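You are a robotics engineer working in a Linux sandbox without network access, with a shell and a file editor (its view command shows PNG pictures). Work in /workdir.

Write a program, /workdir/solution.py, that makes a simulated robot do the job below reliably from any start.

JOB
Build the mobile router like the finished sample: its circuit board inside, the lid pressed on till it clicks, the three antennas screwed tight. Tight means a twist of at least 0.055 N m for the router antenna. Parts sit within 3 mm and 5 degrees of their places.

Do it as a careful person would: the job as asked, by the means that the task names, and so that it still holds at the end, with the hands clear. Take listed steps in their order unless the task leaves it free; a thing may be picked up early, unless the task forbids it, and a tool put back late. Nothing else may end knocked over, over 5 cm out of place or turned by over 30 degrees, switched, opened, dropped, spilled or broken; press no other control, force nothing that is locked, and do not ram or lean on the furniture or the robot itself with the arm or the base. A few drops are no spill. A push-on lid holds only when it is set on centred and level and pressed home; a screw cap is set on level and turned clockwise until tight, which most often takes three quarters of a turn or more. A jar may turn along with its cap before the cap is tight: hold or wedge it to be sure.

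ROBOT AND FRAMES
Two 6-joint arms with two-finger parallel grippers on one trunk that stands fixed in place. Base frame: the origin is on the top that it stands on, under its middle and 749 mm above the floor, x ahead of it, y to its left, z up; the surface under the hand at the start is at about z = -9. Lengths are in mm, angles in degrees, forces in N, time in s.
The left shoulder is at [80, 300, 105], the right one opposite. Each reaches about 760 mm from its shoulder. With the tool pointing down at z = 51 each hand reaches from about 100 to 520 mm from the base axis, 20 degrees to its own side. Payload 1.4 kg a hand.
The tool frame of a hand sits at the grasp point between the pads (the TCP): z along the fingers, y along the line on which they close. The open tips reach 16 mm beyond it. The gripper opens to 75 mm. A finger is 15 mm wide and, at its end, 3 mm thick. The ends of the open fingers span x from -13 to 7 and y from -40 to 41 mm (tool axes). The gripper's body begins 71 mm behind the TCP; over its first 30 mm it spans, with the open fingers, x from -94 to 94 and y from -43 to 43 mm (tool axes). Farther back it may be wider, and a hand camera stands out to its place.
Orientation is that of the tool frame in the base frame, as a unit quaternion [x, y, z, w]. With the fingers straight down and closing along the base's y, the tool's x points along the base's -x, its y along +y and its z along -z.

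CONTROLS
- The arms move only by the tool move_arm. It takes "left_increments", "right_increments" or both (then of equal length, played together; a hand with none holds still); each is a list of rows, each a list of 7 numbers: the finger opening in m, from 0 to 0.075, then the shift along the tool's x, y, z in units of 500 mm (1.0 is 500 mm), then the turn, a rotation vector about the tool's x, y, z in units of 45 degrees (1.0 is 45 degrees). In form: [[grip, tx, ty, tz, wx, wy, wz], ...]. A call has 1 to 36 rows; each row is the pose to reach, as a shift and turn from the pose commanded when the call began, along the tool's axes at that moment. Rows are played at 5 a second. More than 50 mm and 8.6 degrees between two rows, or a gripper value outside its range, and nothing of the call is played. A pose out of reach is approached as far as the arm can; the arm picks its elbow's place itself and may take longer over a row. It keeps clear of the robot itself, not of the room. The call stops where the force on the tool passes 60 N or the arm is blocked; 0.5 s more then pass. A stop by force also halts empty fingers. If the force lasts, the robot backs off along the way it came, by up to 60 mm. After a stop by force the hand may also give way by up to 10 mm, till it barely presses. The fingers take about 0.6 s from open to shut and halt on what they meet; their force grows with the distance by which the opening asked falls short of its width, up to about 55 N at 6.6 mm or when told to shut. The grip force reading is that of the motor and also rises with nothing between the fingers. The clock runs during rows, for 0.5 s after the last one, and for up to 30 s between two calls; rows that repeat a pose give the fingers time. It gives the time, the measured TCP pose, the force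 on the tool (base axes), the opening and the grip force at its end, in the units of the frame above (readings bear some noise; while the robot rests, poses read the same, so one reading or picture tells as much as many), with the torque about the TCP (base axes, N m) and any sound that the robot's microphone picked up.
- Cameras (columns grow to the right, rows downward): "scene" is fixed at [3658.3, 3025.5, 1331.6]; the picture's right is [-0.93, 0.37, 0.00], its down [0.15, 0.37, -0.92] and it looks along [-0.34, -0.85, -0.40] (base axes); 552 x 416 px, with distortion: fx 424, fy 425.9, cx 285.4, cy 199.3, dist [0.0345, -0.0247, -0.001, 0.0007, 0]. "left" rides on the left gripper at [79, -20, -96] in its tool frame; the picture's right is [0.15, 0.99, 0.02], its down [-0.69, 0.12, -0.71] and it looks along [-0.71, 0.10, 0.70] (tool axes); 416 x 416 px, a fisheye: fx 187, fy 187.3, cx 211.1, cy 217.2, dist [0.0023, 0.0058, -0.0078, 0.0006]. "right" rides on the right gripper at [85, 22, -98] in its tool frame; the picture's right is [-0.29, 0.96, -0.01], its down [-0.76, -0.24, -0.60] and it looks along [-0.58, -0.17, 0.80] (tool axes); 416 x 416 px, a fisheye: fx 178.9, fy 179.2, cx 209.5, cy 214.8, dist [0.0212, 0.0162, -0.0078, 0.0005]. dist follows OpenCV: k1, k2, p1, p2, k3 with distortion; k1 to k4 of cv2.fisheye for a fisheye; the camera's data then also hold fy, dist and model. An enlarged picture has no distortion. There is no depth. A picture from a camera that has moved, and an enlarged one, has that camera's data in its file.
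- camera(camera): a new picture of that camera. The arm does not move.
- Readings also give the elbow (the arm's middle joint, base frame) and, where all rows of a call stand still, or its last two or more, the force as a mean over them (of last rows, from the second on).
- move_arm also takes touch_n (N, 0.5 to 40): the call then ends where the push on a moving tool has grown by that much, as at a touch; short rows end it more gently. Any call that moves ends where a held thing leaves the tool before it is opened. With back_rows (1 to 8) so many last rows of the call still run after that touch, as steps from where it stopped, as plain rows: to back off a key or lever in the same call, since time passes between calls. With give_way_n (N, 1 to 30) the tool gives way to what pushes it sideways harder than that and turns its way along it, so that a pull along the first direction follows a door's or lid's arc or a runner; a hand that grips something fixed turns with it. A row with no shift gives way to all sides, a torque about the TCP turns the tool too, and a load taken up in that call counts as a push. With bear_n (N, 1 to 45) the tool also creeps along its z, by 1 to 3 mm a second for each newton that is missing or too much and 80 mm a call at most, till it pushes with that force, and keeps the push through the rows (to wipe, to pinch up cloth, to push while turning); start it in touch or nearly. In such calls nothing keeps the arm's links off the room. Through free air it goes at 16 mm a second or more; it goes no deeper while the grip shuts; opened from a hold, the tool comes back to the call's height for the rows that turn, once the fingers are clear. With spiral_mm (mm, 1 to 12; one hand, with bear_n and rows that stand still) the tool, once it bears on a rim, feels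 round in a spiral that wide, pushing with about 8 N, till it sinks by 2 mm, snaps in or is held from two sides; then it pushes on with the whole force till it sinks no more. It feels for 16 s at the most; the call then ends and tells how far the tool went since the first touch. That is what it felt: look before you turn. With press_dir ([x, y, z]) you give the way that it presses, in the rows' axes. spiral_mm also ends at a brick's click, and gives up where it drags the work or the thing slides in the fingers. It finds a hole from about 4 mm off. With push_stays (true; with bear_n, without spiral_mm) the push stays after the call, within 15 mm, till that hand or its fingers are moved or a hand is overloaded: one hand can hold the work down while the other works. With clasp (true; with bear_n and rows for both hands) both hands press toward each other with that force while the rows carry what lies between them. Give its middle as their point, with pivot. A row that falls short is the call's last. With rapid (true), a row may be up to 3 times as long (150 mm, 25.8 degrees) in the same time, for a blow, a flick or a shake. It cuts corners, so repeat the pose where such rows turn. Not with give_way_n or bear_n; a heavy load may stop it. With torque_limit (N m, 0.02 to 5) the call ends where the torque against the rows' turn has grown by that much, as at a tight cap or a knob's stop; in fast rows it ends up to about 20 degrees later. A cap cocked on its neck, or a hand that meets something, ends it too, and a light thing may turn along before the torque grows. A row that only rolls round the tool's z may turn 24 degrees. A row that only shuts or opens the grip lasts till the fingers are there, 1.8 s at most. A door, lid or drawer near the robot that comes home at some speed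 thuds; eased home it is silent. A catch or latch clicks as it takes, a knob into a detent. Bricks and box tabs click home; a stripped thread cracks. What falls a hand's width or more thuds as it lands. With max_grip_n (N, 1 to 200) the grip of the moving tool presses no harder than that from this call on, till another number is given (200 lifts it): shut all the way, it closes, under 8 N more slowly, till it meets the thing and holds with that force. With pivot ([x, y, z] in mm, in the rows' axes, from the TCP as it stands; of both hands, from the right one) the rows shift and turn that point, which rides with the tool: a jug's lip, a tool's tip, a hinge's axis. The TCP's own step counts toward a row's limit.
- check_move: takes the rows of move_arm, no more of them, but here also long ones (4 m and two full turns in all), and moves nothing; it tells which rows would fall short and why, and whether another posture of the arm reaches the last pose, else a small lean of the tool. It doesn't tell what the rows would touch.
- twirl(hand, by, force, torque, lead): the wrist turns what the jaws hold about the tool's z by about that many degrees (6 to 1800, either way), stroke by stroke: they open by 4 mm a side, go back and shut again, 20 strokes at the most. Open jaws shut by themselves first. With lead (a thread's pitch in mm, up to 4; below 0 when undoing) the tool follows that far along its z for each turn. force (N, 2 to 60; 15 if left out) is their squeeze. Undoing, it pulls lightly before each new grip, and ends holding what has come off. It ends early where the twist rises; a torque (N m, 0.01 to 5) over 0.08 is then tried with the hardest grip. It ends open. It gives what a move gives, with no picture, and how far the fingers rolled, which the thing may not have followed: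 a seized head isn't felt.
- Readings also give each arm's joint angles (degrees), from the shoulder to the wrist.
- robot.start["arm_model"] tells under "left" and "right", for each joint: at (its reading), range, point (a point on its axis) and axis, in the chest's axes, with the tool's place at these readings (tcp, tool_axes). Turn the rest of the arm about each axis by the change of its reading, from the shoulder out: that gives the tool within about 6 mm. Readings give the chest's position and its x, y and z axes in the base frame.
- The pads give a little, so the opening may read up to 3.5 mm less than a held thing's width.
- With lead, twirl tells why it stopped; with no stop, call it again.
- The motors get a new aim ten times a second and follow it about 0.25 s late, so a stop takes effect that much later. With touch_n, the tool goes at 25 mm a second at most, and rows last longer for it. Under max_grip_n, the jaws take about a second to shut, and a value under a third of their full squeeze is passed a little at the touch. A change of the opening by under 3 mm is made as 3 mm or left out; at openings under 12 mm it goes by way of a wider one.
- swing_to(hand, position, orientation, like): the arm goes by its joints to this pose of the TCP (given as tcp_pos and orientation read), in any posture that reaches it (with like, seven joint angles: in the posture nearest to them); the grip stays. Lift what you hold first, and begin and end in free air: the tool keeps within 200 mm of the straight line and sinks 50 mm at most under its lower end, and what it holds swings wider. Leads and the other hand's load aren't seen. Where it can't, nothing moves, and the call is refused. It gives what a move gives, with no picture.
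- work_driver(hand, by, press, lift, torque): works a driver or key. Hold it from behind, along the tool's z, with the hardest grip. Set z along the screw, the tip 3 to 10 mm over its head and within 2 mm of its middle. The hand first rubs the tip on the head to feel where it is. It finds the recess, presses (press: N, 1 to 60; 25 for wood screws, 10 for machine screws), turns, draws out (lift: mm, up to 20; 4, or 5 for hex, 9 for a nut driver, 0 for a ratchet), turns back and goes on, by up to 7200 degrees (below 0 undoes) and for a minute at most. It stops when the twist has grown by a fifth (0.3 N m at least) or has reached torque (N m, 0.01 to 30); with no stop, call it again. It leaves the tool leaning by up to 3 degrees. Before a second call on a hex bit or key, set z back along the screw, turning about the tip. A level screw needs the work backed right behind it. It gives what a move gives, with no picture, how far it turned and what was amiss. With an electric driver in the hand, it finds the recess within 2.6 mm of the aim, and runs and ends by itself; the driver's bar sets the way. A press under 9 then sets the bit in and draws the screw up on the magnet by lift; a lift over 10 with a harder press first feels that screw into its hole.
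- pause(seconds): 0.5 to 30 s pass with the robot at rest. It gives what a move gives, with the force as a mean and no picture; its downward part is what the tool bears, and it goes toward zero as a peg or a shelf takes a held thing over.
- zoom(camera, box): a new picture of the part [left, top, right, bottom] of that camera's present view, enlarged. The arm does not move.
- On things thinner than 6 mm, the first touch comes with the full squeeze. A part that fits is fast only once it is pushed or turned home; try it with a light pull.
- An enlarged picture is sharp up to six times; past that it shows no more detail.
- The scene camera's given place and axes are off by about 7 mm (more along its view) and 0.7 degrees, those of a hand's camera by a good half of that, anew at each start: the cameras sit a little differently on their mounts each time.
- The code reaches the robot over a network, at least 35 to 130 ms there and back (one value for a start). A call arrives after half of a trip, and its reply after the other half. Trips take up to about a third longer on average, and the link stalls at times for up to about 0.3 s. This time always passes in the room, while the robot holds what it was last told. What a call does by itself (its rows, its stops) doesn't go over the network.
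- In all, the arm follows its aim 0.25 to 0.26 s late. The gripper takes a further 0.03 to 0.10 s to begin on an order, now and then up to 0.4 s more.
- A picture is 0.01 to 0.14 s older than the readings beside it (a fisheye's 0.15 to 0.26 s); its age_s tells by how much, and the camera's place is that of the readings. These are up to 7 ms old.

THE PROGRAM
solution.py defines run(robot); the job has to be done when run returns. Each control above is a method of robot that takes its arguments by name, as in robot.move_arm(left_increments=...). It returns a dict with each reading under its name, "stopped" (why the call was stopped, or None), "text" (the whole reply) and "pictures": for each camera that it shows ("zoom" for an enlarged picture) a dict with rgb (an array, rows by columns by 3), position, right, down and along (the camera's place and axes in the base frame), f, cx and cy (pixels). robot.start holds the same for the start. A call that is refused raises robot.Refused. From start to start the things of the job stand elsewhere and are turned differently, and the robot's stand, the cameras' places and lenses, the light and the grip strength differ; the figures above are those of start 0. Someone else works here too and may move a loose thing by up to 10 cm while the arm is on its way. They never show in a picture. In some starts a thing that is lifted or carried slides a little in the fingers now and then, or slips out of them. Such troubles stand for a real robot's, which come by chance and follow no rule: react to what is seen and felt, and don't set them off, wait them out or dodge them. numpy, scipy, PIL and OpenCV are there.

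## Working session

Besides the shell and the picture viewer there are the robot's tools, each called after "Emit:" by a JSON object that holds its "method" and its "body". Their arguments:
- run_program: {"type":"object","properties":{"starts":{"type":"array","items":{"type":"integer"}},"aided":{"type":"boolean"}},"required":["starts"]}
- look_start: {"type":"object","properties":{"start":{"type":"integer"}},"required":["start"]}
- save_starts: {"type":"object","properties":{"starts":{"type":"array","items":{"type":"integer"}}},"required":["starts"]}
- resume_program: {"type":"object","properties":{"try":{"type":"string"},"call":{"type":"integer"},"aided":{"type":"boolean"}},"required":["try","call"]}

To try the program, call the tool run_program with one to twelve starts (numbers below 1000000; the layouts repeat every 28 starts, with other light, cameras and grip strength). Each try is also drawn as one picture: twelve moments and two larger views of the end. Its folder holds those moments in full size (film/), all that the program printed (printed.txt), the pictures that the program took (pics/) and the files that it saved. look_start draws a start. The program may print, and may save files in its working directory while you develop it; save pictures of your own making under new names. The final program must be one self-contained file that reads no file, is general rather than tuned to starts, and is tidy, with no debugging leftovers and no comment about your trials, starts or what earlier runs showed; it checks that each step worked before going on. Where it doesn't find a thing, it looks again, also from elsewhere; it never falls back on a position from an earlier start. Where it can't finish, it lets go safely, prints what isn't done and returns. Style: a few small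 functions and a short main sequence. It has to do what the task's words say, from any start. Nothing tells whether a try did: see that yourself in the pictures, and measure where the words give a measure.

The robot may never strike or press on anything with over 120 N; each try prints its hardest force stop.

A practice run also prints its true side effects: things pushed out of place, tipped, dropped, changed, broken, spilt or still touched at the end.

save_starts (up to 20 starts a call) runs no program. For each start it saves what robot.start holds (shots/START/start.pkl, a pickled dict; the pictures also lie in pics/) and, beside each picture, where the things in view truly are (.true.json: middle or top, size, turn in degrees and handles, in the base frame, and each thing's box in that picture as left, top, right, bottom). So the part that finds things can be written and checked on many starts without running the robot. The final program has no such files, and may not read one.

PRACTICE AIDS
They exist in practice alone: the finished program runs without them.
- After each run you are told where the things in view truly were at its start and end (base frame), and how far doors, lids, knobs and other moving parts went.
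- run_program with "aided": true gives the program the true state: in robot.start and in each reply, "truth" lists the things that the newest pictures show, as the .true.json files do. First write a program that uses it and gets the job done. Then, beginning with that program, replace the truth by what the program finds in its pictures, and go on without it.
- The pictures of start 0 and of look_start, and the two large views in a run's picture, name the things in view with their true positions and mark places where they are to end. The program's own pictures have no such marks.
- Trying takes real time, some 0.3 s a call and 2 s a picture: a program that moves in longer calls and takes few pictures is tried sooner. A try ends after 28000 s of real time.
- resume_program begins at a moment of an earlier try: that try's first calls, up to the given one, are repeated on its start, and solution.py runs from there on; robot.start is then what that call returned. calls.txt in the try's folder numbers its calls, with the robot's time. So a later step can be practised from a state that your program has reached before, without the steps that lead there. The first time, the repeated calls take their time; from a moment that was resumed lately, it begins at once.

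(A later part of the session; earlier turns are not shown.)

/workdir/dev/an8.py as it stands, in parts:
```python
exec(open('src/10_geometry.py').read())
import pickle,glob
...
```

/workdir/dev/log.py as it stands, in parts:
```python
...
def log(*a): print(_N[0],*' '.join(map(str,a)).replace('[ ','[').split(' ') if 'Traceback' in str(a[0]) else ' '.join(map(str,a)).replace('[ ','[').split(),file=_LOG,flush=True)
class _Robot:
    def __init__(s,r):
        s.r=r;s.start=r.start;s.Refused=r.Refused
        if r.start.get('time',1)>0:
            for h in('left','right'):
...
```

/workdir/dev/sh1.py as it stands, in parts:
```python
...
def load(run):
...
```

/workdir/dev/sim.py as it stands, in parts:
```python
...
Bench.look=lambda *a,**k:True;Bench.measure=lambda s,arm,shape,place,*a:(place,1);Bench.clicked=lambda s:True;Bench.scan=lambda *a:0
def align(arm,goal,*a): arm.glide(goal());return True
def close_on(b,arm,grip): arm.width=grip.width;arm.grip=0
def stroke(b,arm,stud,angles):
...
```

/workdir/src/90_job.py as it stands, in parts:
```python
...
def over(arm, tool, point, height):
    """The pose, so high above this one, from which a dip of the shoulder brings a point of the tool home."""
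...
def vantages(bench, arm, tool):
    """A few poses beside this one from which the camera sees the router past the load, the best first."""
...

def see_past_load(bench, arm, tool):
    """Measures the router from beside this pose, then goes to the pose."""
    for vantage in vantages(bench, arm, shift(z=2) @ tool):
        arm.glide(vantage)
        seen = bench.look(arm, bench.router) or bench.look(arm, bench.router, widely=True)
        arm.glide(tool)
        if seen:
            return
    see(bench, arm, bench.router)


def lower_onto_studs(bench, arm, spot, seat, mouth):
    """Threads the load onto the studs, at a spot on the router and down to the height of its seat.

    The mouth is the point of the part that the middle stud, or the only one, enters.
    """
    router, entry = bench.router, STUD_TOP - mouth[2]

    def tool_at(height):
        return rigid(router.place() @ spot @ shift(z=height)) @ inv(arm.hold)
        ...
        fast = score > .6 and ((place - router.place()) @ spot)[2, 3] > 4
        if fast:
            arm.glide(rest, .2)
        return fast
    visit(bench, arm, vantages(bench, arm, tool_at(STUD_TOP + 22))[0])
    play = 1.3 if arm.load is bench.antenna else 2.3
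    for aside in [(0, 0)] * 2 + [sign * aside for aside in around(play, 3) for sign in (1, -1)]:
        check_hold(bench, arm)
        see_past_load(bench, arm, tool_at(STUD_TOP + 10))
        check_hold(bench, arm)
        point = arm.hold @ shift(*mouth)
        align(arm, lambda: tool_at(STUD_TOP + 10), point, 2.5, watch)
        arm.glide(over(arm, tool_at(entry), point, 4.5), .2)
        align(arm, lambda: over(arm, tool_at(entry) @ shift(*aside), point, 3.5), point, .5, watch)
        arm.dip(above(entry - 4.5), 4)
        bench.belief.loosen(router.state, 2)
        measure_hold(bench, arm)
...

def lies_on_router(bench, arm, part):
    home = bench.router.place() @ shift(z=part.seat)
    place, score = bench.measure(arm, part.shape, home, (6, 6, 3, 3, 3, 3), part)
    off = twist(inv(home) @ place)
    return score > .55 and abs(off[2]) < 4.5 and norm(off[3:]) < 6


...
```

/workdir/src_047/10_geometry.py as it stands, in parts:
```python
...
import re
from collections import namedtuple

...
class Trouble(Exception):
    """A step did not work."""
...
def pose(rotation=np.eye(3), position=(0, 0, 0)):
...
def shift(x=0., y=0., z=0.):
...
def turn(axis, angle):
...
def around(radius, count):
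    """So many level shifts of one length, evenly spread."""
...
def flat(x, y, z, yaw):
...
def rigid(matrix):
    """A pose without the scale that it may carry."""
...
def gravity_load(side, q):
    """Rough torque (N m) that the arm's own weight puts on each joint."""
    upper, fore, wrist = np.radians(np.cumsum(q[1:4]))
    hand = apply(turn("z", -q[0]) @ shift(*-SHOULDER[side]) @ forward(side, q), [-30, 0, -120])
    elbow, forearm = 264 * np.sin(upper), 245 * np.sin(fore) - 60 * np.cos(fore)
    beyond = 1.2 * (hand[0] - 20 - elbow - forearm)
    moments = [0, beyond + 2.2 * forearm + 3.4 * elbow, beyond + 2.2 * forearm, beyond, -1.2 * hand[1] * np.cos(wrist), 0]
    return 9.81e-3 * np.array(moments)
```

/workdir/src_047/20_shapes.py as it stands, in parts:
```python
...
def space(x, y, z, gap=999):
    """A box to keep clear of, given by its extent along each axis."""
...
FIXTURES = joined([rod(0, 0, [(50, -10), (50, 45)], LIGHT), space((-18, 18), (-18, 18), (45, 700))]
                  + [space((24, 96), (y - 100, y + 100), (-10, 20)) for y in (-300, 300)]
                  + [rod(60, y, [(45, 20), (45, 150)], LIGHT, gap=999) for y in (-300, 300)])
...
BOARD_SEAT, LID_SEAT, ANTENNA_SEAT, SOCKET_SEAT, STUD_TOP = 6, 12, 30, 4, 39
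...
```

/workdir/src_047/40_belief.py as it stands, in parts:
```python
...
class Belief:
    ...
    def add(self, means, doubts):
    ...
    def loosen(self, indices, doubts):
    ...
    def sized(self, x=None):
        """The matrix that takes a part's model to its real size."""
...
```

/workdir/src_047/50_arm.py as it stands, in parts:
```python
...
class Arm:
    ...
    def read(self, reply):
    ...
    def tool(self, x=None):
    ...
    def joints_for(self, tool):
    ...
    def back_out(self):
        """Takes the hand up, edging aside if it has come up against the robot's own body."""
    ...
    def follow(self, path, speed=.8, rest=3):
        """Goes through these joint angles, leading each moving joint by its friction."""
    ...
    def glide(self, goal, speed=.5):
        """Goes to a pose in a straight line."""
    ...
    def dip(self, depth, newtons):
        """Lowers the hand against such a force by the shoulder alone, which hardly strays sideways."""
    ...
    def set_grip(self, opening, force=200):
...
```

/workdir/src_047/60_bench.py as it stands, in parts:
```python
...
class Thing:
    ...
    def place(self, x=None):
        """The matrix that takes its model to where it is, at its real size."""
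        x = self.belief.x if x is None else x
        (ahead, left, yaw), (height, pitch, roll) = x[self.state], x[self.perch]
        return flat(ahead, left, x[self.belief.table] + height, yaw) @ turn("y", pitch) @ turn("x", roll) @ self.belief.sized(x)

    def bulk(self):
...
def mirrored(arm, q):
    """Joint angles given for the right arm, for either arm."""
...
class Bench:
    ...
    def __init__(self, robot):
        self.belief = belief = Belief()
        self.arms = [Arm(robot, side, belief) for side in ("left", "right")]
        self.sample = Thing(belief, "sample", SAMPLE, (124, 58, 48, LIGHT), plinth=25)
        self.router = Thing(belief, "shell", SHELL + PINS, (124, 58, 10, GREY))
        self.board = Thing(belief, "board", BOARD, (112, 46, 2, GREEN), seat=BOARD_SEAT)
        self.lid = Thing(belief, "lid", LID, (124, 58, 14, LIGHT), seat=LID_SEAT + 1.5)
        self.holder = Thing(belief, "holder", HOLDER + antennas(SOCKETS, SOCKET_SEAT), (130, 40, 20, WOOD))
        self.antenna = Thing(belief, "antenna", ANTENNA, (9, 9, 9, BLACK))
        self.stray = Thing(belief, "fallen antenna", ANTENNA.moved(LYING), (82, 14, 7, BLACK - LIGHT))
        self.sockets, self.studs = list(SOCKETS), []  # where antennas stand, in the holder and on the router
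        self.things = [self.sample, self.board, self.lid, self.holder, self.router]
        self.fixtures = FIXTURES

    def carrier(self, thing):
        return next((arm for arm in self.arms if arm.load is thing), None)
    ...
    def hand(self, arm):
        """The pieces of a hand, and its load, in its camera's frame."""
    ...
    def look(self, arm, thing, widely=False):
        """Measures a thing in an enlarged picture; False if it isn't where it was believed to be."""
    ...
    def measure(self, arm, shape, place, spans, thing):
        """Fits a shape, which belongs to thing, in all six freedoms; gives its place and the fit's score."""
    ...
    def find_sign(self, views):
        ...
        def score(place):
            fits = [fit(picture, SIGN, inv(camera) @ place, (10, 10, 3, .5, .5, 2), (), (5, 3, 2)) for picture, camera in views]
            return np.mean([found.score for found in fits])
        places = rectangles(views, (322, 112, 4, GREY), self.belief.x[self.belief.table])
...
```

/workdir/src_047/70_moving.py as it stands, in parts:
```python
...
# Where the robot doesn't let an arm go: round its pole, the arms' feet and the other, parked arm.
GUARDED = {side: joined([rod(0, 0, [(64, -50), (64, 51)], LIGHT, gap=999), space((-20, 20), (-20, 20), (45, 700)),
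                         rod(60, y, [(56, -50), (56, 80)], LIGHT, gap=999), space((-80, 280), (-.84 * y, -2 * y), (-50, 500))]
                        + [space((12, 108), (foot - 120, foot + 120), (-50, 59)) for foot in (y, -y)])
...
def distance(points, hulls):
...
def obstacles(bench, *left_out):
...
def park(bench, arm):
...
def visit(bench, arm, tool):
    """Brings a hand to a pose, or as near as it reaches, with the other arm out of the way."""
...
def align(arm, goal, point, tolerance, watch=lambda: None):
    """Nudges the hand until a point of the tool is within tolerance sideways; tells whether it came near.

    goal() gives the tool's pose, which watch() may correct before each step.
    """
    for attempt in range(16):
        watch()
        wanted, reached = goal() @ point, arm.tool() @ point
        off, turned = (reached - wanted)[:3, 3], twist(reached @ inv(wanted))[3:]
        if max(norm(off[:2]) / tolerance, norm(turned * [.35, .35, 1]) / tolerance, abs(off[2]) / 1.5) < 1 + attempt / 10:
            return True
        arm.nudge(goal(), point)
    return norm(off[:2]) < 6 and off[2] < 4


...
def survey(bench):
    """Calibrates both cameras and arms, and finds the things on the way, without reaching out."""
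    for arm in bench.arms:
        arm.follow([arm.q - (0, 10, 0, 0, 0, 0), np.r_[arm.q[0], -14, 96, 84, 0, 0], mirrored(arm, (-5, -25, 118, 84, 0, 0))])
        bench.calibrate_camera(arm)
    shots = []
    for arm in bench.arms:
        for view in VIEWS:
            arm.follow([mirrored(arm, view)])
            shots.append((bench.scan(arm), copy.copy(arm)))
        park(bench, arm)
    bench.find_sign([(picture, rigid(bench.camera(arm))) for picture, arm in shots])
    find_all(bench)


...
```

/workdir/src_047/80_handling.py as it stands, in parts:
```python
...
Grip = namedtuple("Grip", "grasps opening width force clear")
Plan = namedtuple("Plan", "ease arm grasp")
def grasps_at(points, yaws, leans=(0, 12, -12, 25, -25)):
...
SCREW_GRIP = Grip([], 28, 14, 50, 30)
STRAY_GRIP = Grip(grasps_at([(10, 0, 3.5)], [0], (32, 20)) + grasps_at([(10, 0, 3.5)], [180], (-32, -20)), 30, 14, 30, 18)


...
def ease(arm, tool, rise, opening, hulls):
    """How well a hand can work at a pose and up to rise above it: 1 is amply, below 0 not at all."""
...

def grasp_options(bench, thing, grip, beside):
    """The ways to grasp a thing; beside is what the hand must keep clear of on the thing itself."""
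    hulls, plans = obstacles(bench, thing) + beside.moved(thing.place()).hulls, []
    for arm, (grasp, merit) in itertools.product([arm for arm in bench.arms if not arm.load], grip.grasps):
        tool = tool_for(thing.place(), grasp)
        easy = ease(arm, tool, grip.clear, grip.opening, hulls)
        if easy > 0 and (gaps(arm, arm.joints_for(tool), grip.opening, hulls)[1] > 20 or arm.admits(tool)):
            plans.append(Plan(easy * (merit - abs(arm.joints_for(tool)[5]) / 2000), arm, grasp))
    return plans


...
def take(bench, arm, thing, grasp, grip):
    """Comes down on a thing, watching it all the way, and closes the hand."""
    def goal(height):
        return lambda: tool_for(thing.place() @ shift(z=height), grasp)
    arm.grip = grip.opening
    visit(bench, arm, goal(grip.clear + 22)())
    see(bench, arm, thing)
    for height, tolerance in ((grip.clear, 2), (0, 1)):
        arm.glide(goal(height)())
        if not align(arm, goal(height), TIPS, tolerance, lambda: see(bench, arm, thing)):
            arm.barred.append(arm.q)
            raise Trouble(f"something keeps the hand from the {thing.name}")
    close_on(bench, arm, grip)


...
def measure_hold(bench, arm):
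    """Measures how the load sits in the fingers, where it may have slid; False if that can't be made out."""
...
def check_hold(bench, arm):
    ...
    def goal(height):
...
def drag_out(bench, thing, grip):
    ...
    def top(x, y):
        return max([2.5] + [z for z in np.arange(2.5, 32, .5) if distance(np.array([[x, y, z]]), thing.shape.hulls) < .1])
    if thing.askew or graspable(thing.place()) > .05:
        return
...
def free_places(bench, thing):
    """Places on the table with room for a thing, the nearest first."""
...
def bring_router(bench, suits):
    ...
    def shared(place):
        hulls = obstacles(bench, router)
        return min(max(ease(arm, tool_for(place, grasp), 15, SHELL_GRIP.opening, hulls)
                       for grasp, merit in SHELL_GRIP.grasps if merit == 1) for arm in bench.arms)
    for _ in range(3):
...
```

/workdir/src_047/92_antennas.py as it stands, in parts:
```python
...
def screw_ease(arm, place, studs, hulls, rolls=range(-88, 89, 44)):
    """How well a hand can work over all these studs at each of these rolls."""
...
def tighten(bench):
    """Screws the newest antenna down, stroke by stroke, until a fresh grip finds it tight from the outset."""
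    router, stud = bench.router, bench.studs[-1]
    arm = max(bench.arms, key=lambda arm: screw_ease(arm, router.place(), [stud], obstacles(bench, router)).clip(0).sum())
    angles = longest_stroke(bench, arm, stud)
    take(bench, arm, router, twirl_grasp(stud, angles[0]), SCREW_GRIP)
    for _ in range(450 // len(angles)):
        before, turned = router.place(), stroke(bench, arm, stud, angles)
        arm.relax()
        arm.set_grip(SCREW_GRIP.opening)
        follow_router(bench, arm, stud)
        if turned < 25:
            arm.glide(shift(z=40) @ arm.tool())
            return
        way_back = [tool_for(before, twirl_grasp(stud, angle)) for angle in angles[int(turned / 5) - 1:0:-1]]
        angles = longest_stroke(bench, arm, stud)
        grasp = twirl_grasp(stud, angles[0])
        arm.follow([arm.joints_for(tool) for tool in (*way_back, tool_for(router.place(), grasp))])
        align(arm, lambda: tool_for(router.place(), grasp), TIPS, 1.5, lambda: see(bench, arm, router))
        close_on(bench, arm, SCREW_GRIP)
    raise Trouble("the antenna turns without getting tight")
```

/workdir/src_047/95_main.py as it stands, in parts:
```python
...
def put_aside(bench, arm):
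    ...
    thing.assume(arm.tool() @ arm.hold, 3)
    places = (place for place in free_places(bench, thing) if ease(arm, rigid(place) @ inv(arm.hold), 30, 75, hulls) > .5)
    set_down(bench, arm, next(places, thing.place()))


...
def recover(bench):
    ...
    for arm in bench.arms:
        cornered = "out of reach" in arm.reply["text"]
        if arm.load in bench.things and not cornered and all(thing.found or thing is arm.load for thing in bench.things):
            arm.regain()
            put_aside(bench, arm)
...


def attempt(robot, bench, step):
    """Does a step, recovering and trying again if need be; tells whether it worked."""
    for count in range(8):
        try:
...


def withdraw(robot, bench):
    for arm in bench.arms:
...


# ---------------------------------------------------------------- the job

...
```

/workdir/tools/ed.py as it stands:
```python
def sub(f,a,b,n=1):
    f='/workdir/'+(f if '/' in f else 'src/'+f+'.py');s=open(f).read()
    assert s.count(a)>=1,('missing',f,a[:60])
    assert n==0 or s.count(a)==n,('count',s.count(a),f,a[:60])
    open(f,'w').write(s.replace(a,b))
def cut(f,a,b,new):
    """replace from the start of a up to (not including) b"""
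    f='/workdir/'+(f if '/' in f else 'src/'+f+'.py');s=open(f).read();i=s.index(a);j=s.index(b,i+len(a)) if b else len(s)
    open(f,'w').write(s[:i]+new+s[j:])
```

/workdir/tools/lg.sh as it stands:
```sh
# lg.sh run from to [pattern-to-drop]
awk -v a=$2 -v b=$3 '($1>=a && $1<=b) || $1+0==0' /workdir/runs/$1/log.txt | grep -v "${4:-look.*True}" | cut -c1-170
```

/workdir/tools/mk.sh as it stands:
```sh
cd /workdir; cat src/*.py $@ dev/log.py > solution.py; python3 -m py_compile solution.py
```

```bash
cd /workdir && cat > /tmp/e.py <<'EOF'
exec(open('tools/ed.py').read())
sub('90_job','''def see_past_load(bench, arm, tool):
    """Measures the router from beside this pose, then goes to the pose."""
    for vantage in vantages(bench, arm, shift(z=2) @ tool):''','''def see_past_load(bench, arm, goal):
    """Measures the router from beside the pose that goal() gives, then goes to that pose."""
    for vantage in vantages(bench, arm, shift(z=2) @ goal()):''')
sub('90_job','''        arm.glide(tool)
        if seen''','''        arm.glide(goal())
        if seen''')
sub('90_job','see_past_load(bench, arm, tool_at(STUD_TOP + 10))','see_past_load(bench, arm, lambda: tool_at(STUD_TOP + 10))')
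sub('10_geometry','from collections import namedtuple','from collections import Counter, namedtuple')
sub('60_bench','''        self.fixtures = FIXTURES
''','''        self.fixtures = FIXTURES
        self.tried = Counter()  # how often the present step has grasped in each manner
''')
sub('80_handling','''def grasp_options(bench, thing, grip, beside):
    """The ways to grasp a thing; beside is what the hand must keep clear of on the thing itself."""
''','''def manner(arm, thing, grasp):
    return arm, thing, *grasp[:3, :3].round(2).flat


def grasp_options(bench, thing, grip, beside):
    """The ways to grasp a thing; beside is what the hand must keep clear of on the thing itself.

    A manner of grasping that has twice led nowhere counts for less.
    """
''')
sub('80_handling','''            plans.append(Plan(easy * (merit - abs(arm.joints_for(tool)[5]) / 2000), arm, grasp))
''','''            trust = .4 ** (bench.tried[manner(arm, thing, grasp)] // 2)
            plans.append(Plan(trust * easy * (merit - abs(arm.joints_for(tool)[5]) / 2000), arm, grasp))
''')
sub('80_handling','''    arm.grip = grip.opening
    visit(bench, arm, goal(grip.clear + 22)())''','''    bench.tried[manner(arm, thing, grasp)] += 1
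    arm.grip = grip.opening
    visit(bench, arm, goal(grip.clear + 22)())''')
sub('95_main','''    for count in range(8):''','''    bench.tried.clear()
    for count in range(10):''')
EOF
python3 /tmp/e.py; sh tools/mk.sh; sh tools/lg.sh 047_start75 445 460 NONE; python3 tools/show.py 047_start75 3 1 452 457 458
```

```text
445 look r shell False 0.55/132 [254 -100 -63] d [0. 0. 0.]
445 TROUBLE the shell is not where it was
445 >> withdraw []
450 >> put_aside ['right']
450 >> set_down ['right']
452 measure 0.93 [-0. -0.1 0.4 -0.3 0.1 0. ]
457 look r board False 0.19/42 [280 -76 -62] d [0. 0. 0.]
458 look r board False 0.35/77 [280 -76 -62] d [0. 0. 0.]
458 TROUBLE the board is not where it was
458 cpu 31.888046530000004
```

View /workdir/v/t.jpg

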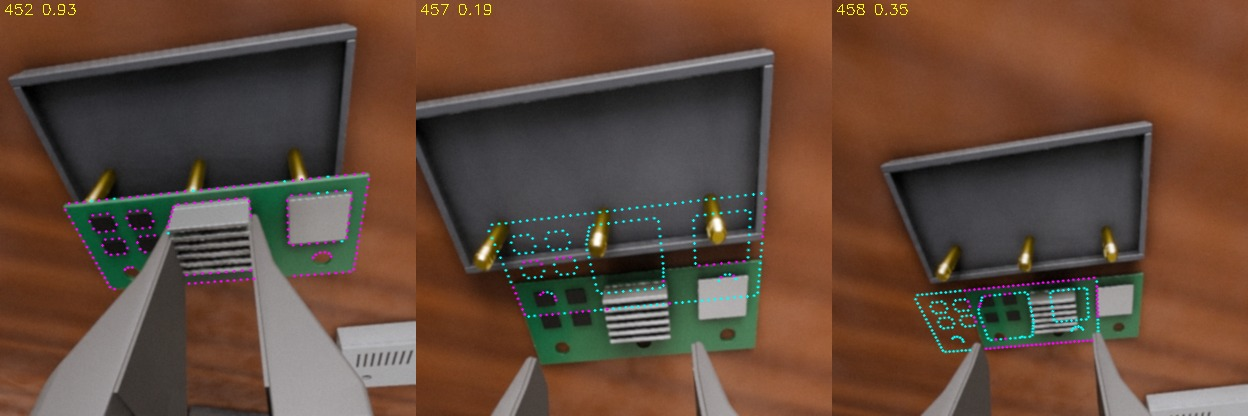

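```bash
cd /workdir && cat > /tmp/e.py <<'EOF'
exec(open('tools/ed.py').read())
cut('95_main','def withdraw(robot, bench):','# ---------------------------------------------------------------- the job','''def retire(bench, arm):
    if not arm.load:
        arm.set_grip(min(75, arm.width + 16))
    arm.back_out()
    park(bench, arm)


def withdraw(robot, bench):
    """Puts down what is still held, clear of where the other things were last seen, and parks the arms."""
    for thing in bench.things:
        thing.found = not bench.carrier(thing)
    for arm in bench.arms:
        for action in (put_aside, retire) if arm.load else (retire,):
            try:
                action(bench, arm)
            except (Trouble, robot.Refused) as problem:
                print(f"{action.__name__}: {problem}")


''')
EOF
python3 /tmp/e.py; tail -42 src/95_main.py; sh tools/mk.sh
```

```text
def attempt(robot, bench, step):
    """Does a step, recovering and trying again if need be; tells whether it worked."""
    bench.tried.clear()
    for count in range(10):
        try:
            if count:
                recover(bench)
            step(bench)
            return True
        except (Trouble, robot.Refused) as problem:
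            print(f"{step.__name__}: {problem}")
    return False


def retire(bench, arm):
    if not arm.load:
        arm.set_grip(min(75, arm.width + 16))
    arm.back_out()
    park(bench, arm)


def withdraw(robot, bench):
    """Puts down what is still held, clear of where the other things were last seen, and parks the arms."""
    for thing in bench.things:
        thing.found = not bench.carrier(thing)
    for arm in bench.arms:
        for action in (put_aside, retire) if arm.load else (retire,):
            try:
                action(bench, arm)
            except (Trouble, robot.Refused) as problem:
                print(f"{action.__name__}: {problem}")


# ---------------------------------------------------------------- the job

def run(robot):
    bench = Bench(robot)
    steps = [survey, insert_board, lay_lid_on, press_lid, make_room_to_screw] + [set_antenna, tighten] * 3
    while steps and attempt(robot, bench, steps[0]):
        steps.pop(0)
    withdraw(robot, bench)
    print("Not done: " + ", ".join(step.__name__ for step in steps) if steps else "The router is built.")
```

Emit:
{"method": "run_program", "body": {"starts": [75,83,84,85,86,87,88,89,90,91,92,93]}}

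```text
start 75: the program ran to its end; ended at 1273 s after 1145 calls; force stops 0; side effects: none; picture: runs/048_start75/film.png
truly, at the start (base frame, mm): router bottom shell middle [300.0, -209.0, 15.0], turned -7.0 degrees; router lid middle [363.0, 88.0, 4.0], turned -63.0 degrees; antenna holder middle [198.0, 124.0, 7.0], turned -35.0 degrees
truly, at the end (base frame, mm): router bottom shell middle [251.0, -35.0, 15.0], turned -9.0 degrees; router lid middle [251.0, -35.0, 17.0], turned -10.0 degrees; router antenna middle [296.0, -28.0, 69.0], turned 173.0 degrees; router antenna middle [210.0, -14.0, 69.0], turned 94.0 degrees; router antenna middle [253.0, -21.0, 69.0], turned -39.0 degrees; antenna holder middle [202.0, 121.0, 7.0], turned -34.0 degrees
insert_board: the board is not where it was
The router is built.

start 83: the program ran to its end; ended at 1180 s after 1065 calls; force stops 0; side effects: none; picture: runs/048_start83/film.png
truly, at the start (base frame, mm): router bottom shell middle [315.0, 13.0, 13.0], turned -71.0 degrees; router circuit board middle [384.0, -240.0, 2.0], turned 80.0 degrees; router lid middle [250.0, -127.0, 2.0], turned 34.0 degrees; antenna holder middle [109.0, 58.0, 5.0], turned -53.0 degrees
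truly, at the end (base frame, mm): router bottom shell middle [284.0, 26.0, 13.0], turned -176.0 degrees; router circuit board middle [285.0, 26.0, 8.0], turned -176.0 degrees; router lid middle [284.0, 26.0, 14.0], turned -176.0 degrees; router antenna middle [243.0, 9.0, 64.0], turned 51.0 degrees; router antenna middle [285.0, 12.0, 64.0], turned -27.0 degrees; router antenna middle [327.0, 15.0, 64.0], turned 65.0 degrees; antenna holder middle [110.0, 56.0, 5.0], turned -53.0 degrees
The router is built.

start 84: the program ran to its end; ended at 1069 s after 942 calls; force stops 0; side effects: none; picture: runs/048_start84/film.png
truly, at the start (base frame, mm): router circuit board middle [277.0, -19.0, 0.0], turned 51.0 degrees; router lid middle [420.0, -294.0, 1.0], turned -87.0 degrees; antenna holder middle [207.0, 168.0, 4.0], turned -123.0 degrees
truly, at the end (base frame, mm): router bottom shell middle [189.0, -51.0, 11.0], turned 6.0 degrees; router circuit board middle [188.0, -51.0, 6.0], turned 6.0 degrees; router lid middle [189.0, -51.0, 13.0], turned 6.0 degrees; router antenna middle [188.0, -37.0, 64.0], turned -136.0 degrees; router antenna middle [145.0, -41.0, 64.0], turned 106.0 degrees; router antenna middle [230.0, -32.0, 64.0], turned -53.0 degrees; antenna holder middle [210.0, 167.0, 4.0], turned -123.0 degrees
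insert_board: the board is not where it was
The router is built.

start 85: the program ran to its end; ended at 1215 s after 1096 calls; force stops 0; side effects: none; picture: runs/048_start85/film.png
truly, at the start (base frame, mm): router bottom shell middle [348.0, 45.0, 20.0], turned 139.0 degrees; router circuit board middle [213.0, -168.0, 9.0], turned -164.0 degrees; router lid middle [408.0, -130.0, 9.0], turned -40.0 degrees; antenna holder middle [86.0, 83.0, 12.0], turned -80.0 degrees
truly, at the end (base frame, mm): router bottom shell middle [286.0, 41.0, 20.0], turned 10.0 degrees; router circuit board middle [286.0, 41.0, 15.0], turned 11.0 degrees; router lid middle [286.0, 41.0, 22.0], turned 11.0 degrees; router antenna middle [283.0, 55.0, 74.0], turned 138.0 degrees; router antenna middle [240.0, 48.0, 74.0], turned 47.0 degrees; router antenna middle [326.0, 63.0, 74.0], turned -80.0 degrees; antenna holder middle [86.0, 79.0, 12.0], turned -80.0 degrees
The router is built.

start 86: the program ran to its end; ended at 1284 s after 1032 calls; force stops 0; side effects: none; picture: runs/048_start86/film.png
truly, at the start (base frame, mm): router bottom shell middle [200.0, -226.0, 19.0], turned 110.0 degrees; router circuit board middle [333.0, -19.0, 8.0], turned 96.0 degrees; router lid middle [384.0, -216.0, 8.0], turned -159.0 degrees
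truly, at the end (base frame, mm): router bottom shell middle [134.0, 13.0, 19.0], turned 32.0 degrees; router circuit board middle [133.0, 13.0, 14.0], turned 32.0 degrees; router lid middle [134.0, 13.0, 21.0], turned 33.0 degrees; router antenna middle [88.0, 2.0, 74.0], turned -104.0 degrees; router antenna middle [126.0, 26.0, 74.0], turned 139.0 degrees; router antenna middle [163.0, 49.0, 74.0], turned -93.0 degrees; antenna holder middle [235.0, 98.0, 11.0], turned -82.0 degrees
The router is built.

start 87: the program ran to its end; ended at 976 s after 739 calls; force stops 0; side effects: none; picture: runs/048_start87/film.png
truly, at the start (base frame, mm): router circuit board middle [269.0, 58.0, 6.0], turned 50.0 degrees; router lid middle [335.0, -229.0, 6.0], turned 140.0 degrees; router antenna middle [303.0, 312.0, 43.0], turned 30.0 degrees; router antenna middle [318.0, 269.0, 43.0], turned 162.0 degrees; router antenna middle [334.0, 226.0, 43.0], turned 159.0 degrees; antenna holder middle [318.0, 269.0, 9.0], turned -70.0 degrees
truly, at the end (base frame, mm): router bottom shell middle [180.0, 84.0, 17.0], turned -20.0 degrees; router circuit board middle [180.0, 84.0, 12.0], turned -20.0 degrees; router lid middle [180.0, 84.0, 19.0], turned -20.0 degrees; router antenna middle [145.0, 112.0, 70.0], turned 88.0 degrees; router antenna middle [225.0, 83.0, 70.0], turned -80.0 degrees; router antenna middle [185.0, 97.0, 70.0], turned -21.0 degrees; antenna holder middle [320.0, 269.0, 9.0], turned -71.0 degrees
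insert_board: the left arm stopped: the board slipped out
The router is built.

start 88: the program ran to its end; ended at 1117 s after 905 calls; force stops 0; side effects: none; picture: runs/048_start88/film.png
truly, at the start (base frame, mm): router bottom shell middle [215.0, -62.0, 11.0], turned -148.0 degrees; router circuit board middle [419.0, 71.0, 0.0], turned -16.0 degrees; router lid middle [392.0, -306.0, 1.0], turned -129.0 degrees; router antenna middle [175.0, 68.0, 37.0], turned -176.0 degrees; antenna holder middle [146.0, 102.0, 4.0], turned -49.0 degrees
truly, at the end (base frame, mm): router bottom shell middle [189.0, -41.0, 11.0], turned -3.0 degrees; router circuit board middle [189.0, -41.0, 6.0], turned -3.0 degrees; router lid middle [189.0, -41.0, 13.0], turned -4.0 degrees; router antenna middle [147.0, -25.0, 63.0], turned 58.0 degrees; router antenna middle [189.0, -27.0, 63.0], turned -176.0 degrees; router antenna middle [231.0, -30.0, 63.0], turned 106.0 degrees; antenna holder middle [147.0, 101.0, 4.0], turned -49.0 degrees
The router is built.

start 89: the program ran to its end; ended at 1110 s after 1127 calls; force stops 0; side effects: none; picture: runs/048_start89/film.png
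truly, at the start (base frame, mm): router bottom shell middle [269.0, 72.0, 16.0], turned -166.0 degrees; router lid middle [303.0, -87.0, 6.0], turned 105.0 degrees
truly, at the end (base frame, mm): router bottom shell middle [253.0, 94.0, 16.0], turned -176.0 degrees; router circuit board middle [253.0, 93.0, 11.0], turned -176.0 degrees; router lid middle [253.0, 94.0, 17.0], turned -176.0 degrees; router antenna middle [254.0, 80.0, 65.0], turned -78.0 degrees; router antenna middle [214.0, 78.0, 65.0], turned 65.0 degrees; router antenna middle [294.0, 83.0, 65.0], turned 129.0 degrees; antenna holder middle [79.0, 105.0, 8.0], turned -102.0 degrees
The router is built.

start 90: the program ran to its end; ended at 1205 s after 947 calls; force stops 0; side effects: none; picture: runs/048_start90/film.png
truly, at the start (base frame, mm): router bottom shell middle [322.0, -76.0, 11.0], turned -55.0 degrees; router antenna middle [268.0, 125.0, 36.0], turned -126.0 degrees; router antenna middle [298.0, 92.0, 36.0], turned -177.0 degrees; router antenna middle [328.0, 60.0, 36.0], turned -14.0 degrees; antenna holder middle [298.0, 92.0, 4.0], turned -47.0 degrees
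truly, at the end (base frame, mm): router bottom shell middle [233.0, 18.0, 11.0], turned 169.0 degrees; router circuit board middle [233.0, 18.0, 6.0], turned 169.0 degrees; router lid middle [233.0, 18.0, 13.0], turned 169.0 degrees; router antenna middle [231.0, 4.0, 62.0], turned -43.0 degrees; router antenna middle [190.0, 12.0, 62.0], turned -92.0 degrees; router antenna middle [271.0, -3.0, 62.0], turned 24.0 degrees; antenna holder middle [298.0, 92.0, 4.0], turned -47.0 degrees
lay_lid_on: the lid is not where it was
The router is built.

start 91: the program ran to its end; ended at 1100 s after 1023 calls; force stops 0; side effects: none; picture: runs/048_start91/film.png
truly, at the start (base frame, mm): router bottom shell middle [323.0, -31.0, 16.0], turned -179.0 degrees; router circuit board middle [359.0, -259.0, 5.0], turned -39.0 degrees; router antenna middle [225.0, 133.0, 41.0], turned -27.0 degrees; router antenna middle [256.0, 101.0, 41.0], turned 100.0 degrees; router antenna middle [288.0, 69.0, 41.0], turned -148.0 degrees; antenna holder middle [256.0, 101.0, 8.0], turned -46.0 degrees
truly, at the end (base frame, mm): router bottom shell middle [206.0, 4.0, 16.0], turned -63.0 degrees; router circuit board middle [206.0, 4.0, 11.0], turned -63.0 degrees; router lid middle [206.0, 4.0, 17.0], turned -62.0 degrees; router antenna middle [238.0, -27.0, 68.0], turned -55.0 degrees; router antenna middle [219.0, 10.0, 68.0], turned 164.0 degrees; router antenna middle [200.0, 48.0, 68.0], turned -101.0 degrees; antenna holder middle [257.0, 101.0, 8.0], turned -45.0 degrees
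The router is built.

start 92: the program ran to its end; ended at 1197 s after 957 calls; force stops 0; side effects: none; picture: runs/048_start92/film.png
truly, at the start (base frame, mm): router bottom shell middle [312.0, -144.0, 19.0], turned -79.0 degrees; router circuit board middle [347.0, -269.0, 8.0], turned 45.0 degrees; router lid middle [158.0, -94.0, 8.0], turned -56.0 degrees; antenna holder middle [274.0, 115.0, 11.0], turned -77.0 degrees
truly, at the end (base frame, mm): router bottom shell middle [279.0, 12.0, 19.0], turned -37.0 degrees; router circuit board middle [279.0, 12.0, 14.0], turned -38.0 degrees; router lid middle [279.0, 12.0, 21.0], turned -38.0 degrees; router antenna middle [321.0, -3.0, 71.0], turned 99.0 degrees; router antenna middle [288.0, 23.0, 71.0], turned -176.0 degrees; router antenna middle [254.0, 49.0, 71.0], turned 109.0 degrees; antenna holder middle [277.0, 119.0, 11.0], turned -74.0 degrees
The router is built.

start 93: the program ran to its end; ended at 1130 s after 1289 calls; force stops 0; side effects: none; picture: runs/048_start93/film.png
truly, at the start (base frame, mm): router bottom shell middle [299.0, -229.0, 10.0], turned 173.0 degrees; router lid middle [252.0, -50.0, 0.0], turned 86.0 degrees; antenna holder middle [91.0, 1.0, 3.0], turned -91.0 degrees
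truly, at the end (base frame, mm): router bottom shell middle [227.0, -38.0, 10.0], turned -8.0 degrees; router circuit board middle [228.0, -39.0, 6.0], turned -7.0 degrees; router lid middle [227.0, -38.0, 12.0], turned -8.0 degrees; router antenna middle [229.0, -25.0, 61.0], turned 46.0 degrees; router antenna middle [269.0, -30.0, 61.0], turned -7.0 degrees; router antenna middle [188.0, -20.0, 61.0], turned 35.0 degrees; antenna holder middle [91.0, -1.0, 3.0], turned -91.0 degrees
The router is built.
```

```bash
cd /workdir && cat > tools/margins.py <<'EOF'
import sys,glob,re
for run in sys.argv[1:]:
  for f in sorted(glob.glob(f'/workdir/runs/{run}_*/log.txt')):
    L=open(f).read().splitlines();dips=[];strokes=[];al=0;last=[]
    for l in L:
        if '>> lower_onto' in l: dips.append(0)
        if ' dip ' in l: dips[-1]+=1
        if '>> tighten' in l: strokes.append([]);last.append(0)
        if ' stroke ' in l:
            w=l.split();strokes[-1].append(int(float(w[3])));last[-1]=min(map(int,w[-2:]))
        m=re.search(r'aligned (\S+) calls (\d+)',l)
        if m and int(m[2])>=28: al+=1
    print(f.split('/')[-2][9:],'dips',*dips,'| long aligns',al,'| turned',*[sum(s) for s in strokes],'| n',*[len(s) for s in strokes],'| twist',*last)
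EOF
python3 tools/margins.py 047 048; grep -ho "crack[a-z]*\|thud[a-z]*\|snap[a-z]*\|click[a-z]*" runs/04[3678]*/log.txt | sort | uniq -c; grep -n "heard\|sound\|microph" dev/log.py | cut -c1-200
```

```text
71 dips 1 1 1 1 1 | long aligns 0 | turned 1206 1210 1208 | n 7 7 7 | twist 21 13 14
72 dips 1 1 1 1 1 | long aligns 0 | turned 1104 1114 1108 | n 6 6 6 | twist 13 16 14
73 dips 1 1 1 1 1 | long aligns 0 | turned 1070 1062 1068 | n 6 6 6 | twist 21 30 35
74 dips 1 1 1 1 1 | long aligns 0 | turned 1318 1316 1314 | n 7 7 7 | twist 22 21 12
75 dips 0 0 0 0 0 0 0 | long aligns 0 | turned | n | twist
76 dips 1 1 1 1 1 | long aligns 0 | turned 1148 1150 1144 | n 6 6 6 | twist 22 22 13
77 dips 1 1 1 1 2 | long aligns 0 | turned 1078 1076 1086 | n 6 6 6 | twist 18 16 14
78 dips 1 1 1 1 1 | long aligns 0 | turned 1322 1322 1332 | n 7 7 7 | twist 15 18 17
79 dips 1 1 1 1 1 | long aligns 0 | turned 1008 1000 1002 | n 6 6 6 | twist 15 28 16
80 dips 1 1 1 1 1 | long aligns 1 | turned 930 932 932 | n 6 5 5 | twist 24 26 19
81 dips 1 1 1 1 1 | long aligns 0 | turned 1054 1042 1044 | n 6 6 7 | twist 14 19 21
82 dips 1 1 1 1 1 | long aligns 0 | turned 958 976 962 | n 6 6 6 | twist 16 14 15
75 dips 1 1 1 1 2 | long aligns 0 | turned 1324 1340 1344 | n 7 7 7 | twist 47 49 19
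83 dips 1 1 1 1 1 | long aligns 0 | turned 1136 1136 1148 | n 6 6 6 | twist 20 33 24
84 dips 1 1 1 1 1 | long aligns 1 | turned 1096 1096 1096 | n 6 6 6 | twist 17 22 15
85 dips 1 1 1 1 1 | long aligns 0 | turned 1316 1316 1320 | n 7 7 7 | twist 19 21 28
86 dips 1 1 1 1 1 | long aligns 0 | turned 1352 1330 1328 | n 7 10 16 | twist 12 29 33
87 dips 0 1 2 1 1 1 | long aligns 0 | turned 924 928 918 | n 5 5 5 | twist 22 18 25
88 dips 1 1 1 1 1 | long aligns 0 | turned 1088 1086 1086 | n 6 6 6 | twist 27 30 27
89 dips 1 1 1 4 1 | long aligns 0 | turned 1242 1246 1246 | n 7 7 7 | twist 21 17 16
90 dips 1 1 1 1 1 | long aligns 1 | turned 1322 1320 1324 | n 7 7 7 | twist 14 14 18
91 dips 1 1 1 1 1 | long aligns 0 | turned 1004 1004 1004 | n 6 6 6 | twist 34 21 27
92 dips 1 1 1 1 1 | long aligns 0 | turned 1228 1240 1238 | n 7 7 7 | twist 27 28 21
93 dips 1 1 1 1 1 | long aligns 1 | turned 1014 1016 1026 | n 6 6 6 | twist 15 14 13
     36 snap
```

```bash
cd /workdir && cat src/*.py > /tmp/final.py && python3 - <<'EOF'
import ast,re,collections
s=open('/tmp/final.py').read();t=ast.parse(s)
cnt=collections.Counter(re.findall(r'[A-Za-z_]\w*',s))
names=set()
for n in ast.walk(t):
    if isinstance(n,(ast.FunctionDef,ast.ClassDef)): names.add(n.name)
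    if isinstance(n,ast.Name) and isinstance(n.ctx,ast.Store): names.add(n.id)
    if isinstance(n,ast.Attribute) and isinstance(n.ctx,ast.Store): names.add(n.attr)
    if isinstance(n,ast.alias): names.add(n.asname or n.name)
print('once:',[n for n in names if cnt[n]<2])
for f in ast.walk(t):
    if isinstance(f,ast.FunctionDef):
        loads={n.id for n in ast.walk(f) if isinstance(n,ast.Name) and isinstance(n.ctx,ast.Load)}
        stores={n.id for n in ast.walk(f) if isinstance(n,ast.Name) and isinstance(n.ctx,ast.Store)}|{a.arg for a in f.args.args}
        if stores-loads-{'_','self'}: print('unused in',f.name,stores-loads-{'_','self'})
        if f.end_lineno-f.lineno>28: print('long',f.name,f.end_lineno-f.lineno)
EOF
awk 'length>120 {print FILENAME":"FNR": "length}' src/*.py; grep -n -i "start [0-9]\|trial\|earlier run\|debug\|open(" src/*.py
```

```text
once: ['__add__']
long lower_onto_studs 52
src/10_geometry.py:141: 122
src/60_bench.py:18: 128
src/60_bench.py:195: 128
src/70_moving.py:14: 126
src/70_moving.py:92: 122
src/70_moving.py:110: 126
src/80_handling.py:27: 122
src/80_handling.py:187: 122
src/92_antennas.py:123: 122
src/95_main.py:9: 122
src/95_main.py:49: 121
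```

```bash
cd /workdir && rm -rf src_048 && cp -r src src_048 && cat > /tmp/e.py <<'EOF'
exec(open('tools/ed.py').read())
cut('90_job','def lower_onto_studs(','def lies_on_router(','''class Descent:
    """The way of an arm's load onto the studs, at a spot on the router and down to the height of its seat.

    The mouth is the point of the part that the middle stud, or the only one, enters.
    """

    def __init__(self, bench, arm, spot, seat, mouth):
        self.bench, self.arm, self.router = bench, arm, bench.router
        self.spot, self.seat, self.mouth, self.entry = spot, seat, shift(*mouth), STUD_TOP - mouth[2]

    def tool_at(self, height):
        return rigid(self.router.place() @ self.spot @ shift(z=height)) @ inv(self.arm.hold)

    def above(self, height):
        return ((self.arm.tool() - self.tool_at(height)) @ self.arm.hold @ self.mouth)[2, 3]

    def centre(self, goal, tolerance):
        """Aligns the mouth while watching the router, unless the lid hides it."""
        align(self.arm, goal, self.arm.hold @ self.mouth, tolerance,
              lambda: self.arm.load is self.bench.lid or self.bench.look(self.arm, self.router))

    def approach(self):
        check_hold(self.bench, self.arm)
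        see_past_load(self.bench, self.arm, lambda: self.tool_at(STUD_TOP + 10))
        check_hold(self.bench, self.arm)
        self.centre(lambda: self.tool_at(STUD_TOP + 10), 2.5)

    def enters(self, aside):
        """Dips the part gently onto the studs' tips, this far off centre; tells whether it went on."""
        arm, point = self.arm, self.arm.hold @ self.mouth
        arm.glide(over(arm, self.tool_at(self.entry), point, 4.5), .2)
        self.centre(lambda: over(arm, self.tool_at(self.entry) @ shift(*aside), point, 3.5), .5)
        arm.dip(self.above(self.entry - 4.5), 4)
        self.bench.belief.loosen(self.router.state, 2)
        measure_hold(self.bench, arm)
        return self.above(self.entry) < -3.3

    def slides_down(self):
        """Lowers the part to its seat, centring it anew if it binds; tells whether it got there."""
        for _ in range(4):
            self.arm.glide(self.tool_at(self.seat - 2), .15)
            self.bench.belief.loosen(self.router.state, 2)
            if self.above(self.seat) < 4.5:
                return True
            self.arm.glide(self.tool_at(self.entry - 5), .2)
            measure_hold(self.bench, self.arm)
            self.centre(lambda: self.tool_at(self.entry - 5), .6)
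        return False

    def holds_fast(self):
        """Pulls lightly: the router comes along if the stud's thread has taken the antenna."""
        router, rest = self.router, self.arm.tool()
        self.arm.glide(shift(z=9) @ rest, .2)
        place, score = self.bench.measure(self.arm, router.shape, router.place(), (4, 4, 8, 6, 6, 2), router)
        fast = score > .6 and ((place - router.place()) @ self.spot)[2, 3] > 4
        if fast:
            self.arm.glide(rest, .2)
        return fast


def lower_onto_studs(bench, arm, spot, seat, mouth):
    """Threads the load onto the studs, feeling round them if it doesn't go on at once."""
    descent, screws = Descent(bench, arm, spot, seat, mouth), arm.load is bench.antenna
    visit(bench, arm, vantages(bench, arm, descent.tool_at(STUD_TOP + 22))[0])
    for aside in [(0, 0)] * 2 + [sign * aside for aside in around(1.3 if screws else 2.3, 3) for sign in (1, -1)]:
        descent.approach()
        if (descent.enters(aside) and descent.slides_down()) or (screws and descent.holds_fast()):
            return
        arm.glide(descent.tool_at(STUD_TOP + 12), .3)
    raise Trouble(f"the {arm.load.name} does not go onto the studs")


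''')
sub('10_geometry','''    moments = [0, beyond + 2.2 * forearm + 3.4 * elbow, beyond + 2.2 * forearm, beyond, -1.2 * hand[1] * np.cos(wrist), 0]
''','''    sideways = -1.2 * hand[1] * np.cos(wrist)
    moments = [0, beyond + 2.2 * forearm + 3.4 * elbow, beyond + 2.2 * forearm, beyond, sideways, 0]
''')
sub('60_bench','''        return flat(ahead, left, x[self.belief.table] + height, yaw) @ turn("y", pitch) @ turn("x", roll) @ self.belief.sized(x)
''','''        tilt = turn("y", pitch) @ turn("x", roll)
        return flat(ahead, left, x[self.belief.table] + height, yaw) @ tilt @ self.belief.sized(x)
''')
sub('60_bench','''(), (5, 3, 2)) for picture, camera in views]''','''(), (5, 3, 2))
                    for picture, camera in views]''')
sub('70_moving','''LIGHT, gap=999), space((-80, 280), (-.84 * y, -2 * y), (-50, 500))]''','''LIGHT, gap=999),
                         space((-80, 280), (-.84 * y, -2 * y), (-50, 500))]''')
sub('70_moving','''        if max(norm(off[:2]) / tolerance, norm(turned * [.35, .35, 1]) / tolerance, abs(off[2]) / 1.5) < 1 + attempt / 10:
''','''        miss = max(norm(off[:2]) / tolerance, norm(turned * [.35, .35, 1]) / tolerance, abs(off[2]) / 1.5)
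        if miss < 1 + count / 10:
''')
sub('70_moving','for attempt in range(16):','for count in range(16):')
sub('70_moving','''        arm.follow([arm.q - (0, 10, 0, 0, 0, 0), np.r_[arm.q[0], -14, 96, 84, 0, 0], mirrored(arm, (-5, -25, 118, 84, 0, 0))])
''','''        arm.follow([arm.q - (0, 10, 0, 0, 0, 0), np.r_[arm.q[0], -14, 96, 84, 0, 0],
                    mirrored(arm, (-5, -25, 118, 84, 0, 0))])
''')
sub('80_handling','''STRAY_GRIP = Grip(grasps_at([(10, 0, 3.5)], [0], (32, 20)) + grasps_at([(10, 0, 3.5)], [180], (-32, -20)), 30, 14, 30, 18)''','''STRAY_GRIP = Grip(grasps_at([(10, 0, 3.5)], [0], (32, 20)) + grasps_at([(10, 0, 3.5)], [180], (-32, -20)),
                  30, 14, 30, 18)''')
sub('80_handling','''        return max([2.5] + [z for z in np.arange(2.5, 32, .5) if distance(np.array([[x, y, z]]), thing.shape.hulls) < .1])
''','''        inside = [z for z in np.arange(2.5, 32, .5) if distance(np.array([[x, y, z]]), thing.shape.hulls) < .1]
        return max(inside, default=2.5)
''')
sub('92_antennas','''    arm = max(bench.arms, key=lambda arm: screw_ease(arm, router.place(), [stud], obstacles(bench, router)).clip(0).sum())
''','''    hulls = obstacles(bench, router)
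    arm = max(bench.arms, key=lambda arm: screw_ease(arm, router.place(), [stud], hulls).clip(0).sum())
''')
sub('95_main','''    places = (place for place in free_places(bench, thing) if ease(arm, rigid(place) @ inv(arm.hold), 30, 75, hulls) > .5)
''','''    places = (place for place in free_places(bench, thing)
              if ease(arm, rigid(place) @ inv(arm.hold), 30, 75, hulls) > .5)
''')
sub('95_main','''        if arm.load in bench.things and not cornered and all(thing.found or thing is arm.load for thing in bench.things):
''','''        all_known = all(thing.found or thing is arm.load for thing in bench.things)
        if arm.load in bench.things and all_known and not cornered:
''')
EOF
python3 /tmp/e.py; awk 'length>120 {print FILENAME":"FNR": "length}' src/*.py; sh tools/mk.sh; grep -n "^def lies_on_router" -B4 -A2 src/90_job.py
```

```text
108-        arm.glide(descent.tool_at(STUD_TOP + 12), .3)
109-    raise Trouble(f"the {arm.load.name} does not go onto the studs")
110-
111-
112:def lies_on_router(bench, arm, part):
113-    home = bench.router.place() @ shift(z=part.seat)
114-    place, score = bench.measure(arm, part.shape, home, (6, 6, 3, 3, 3, 3), part)
```

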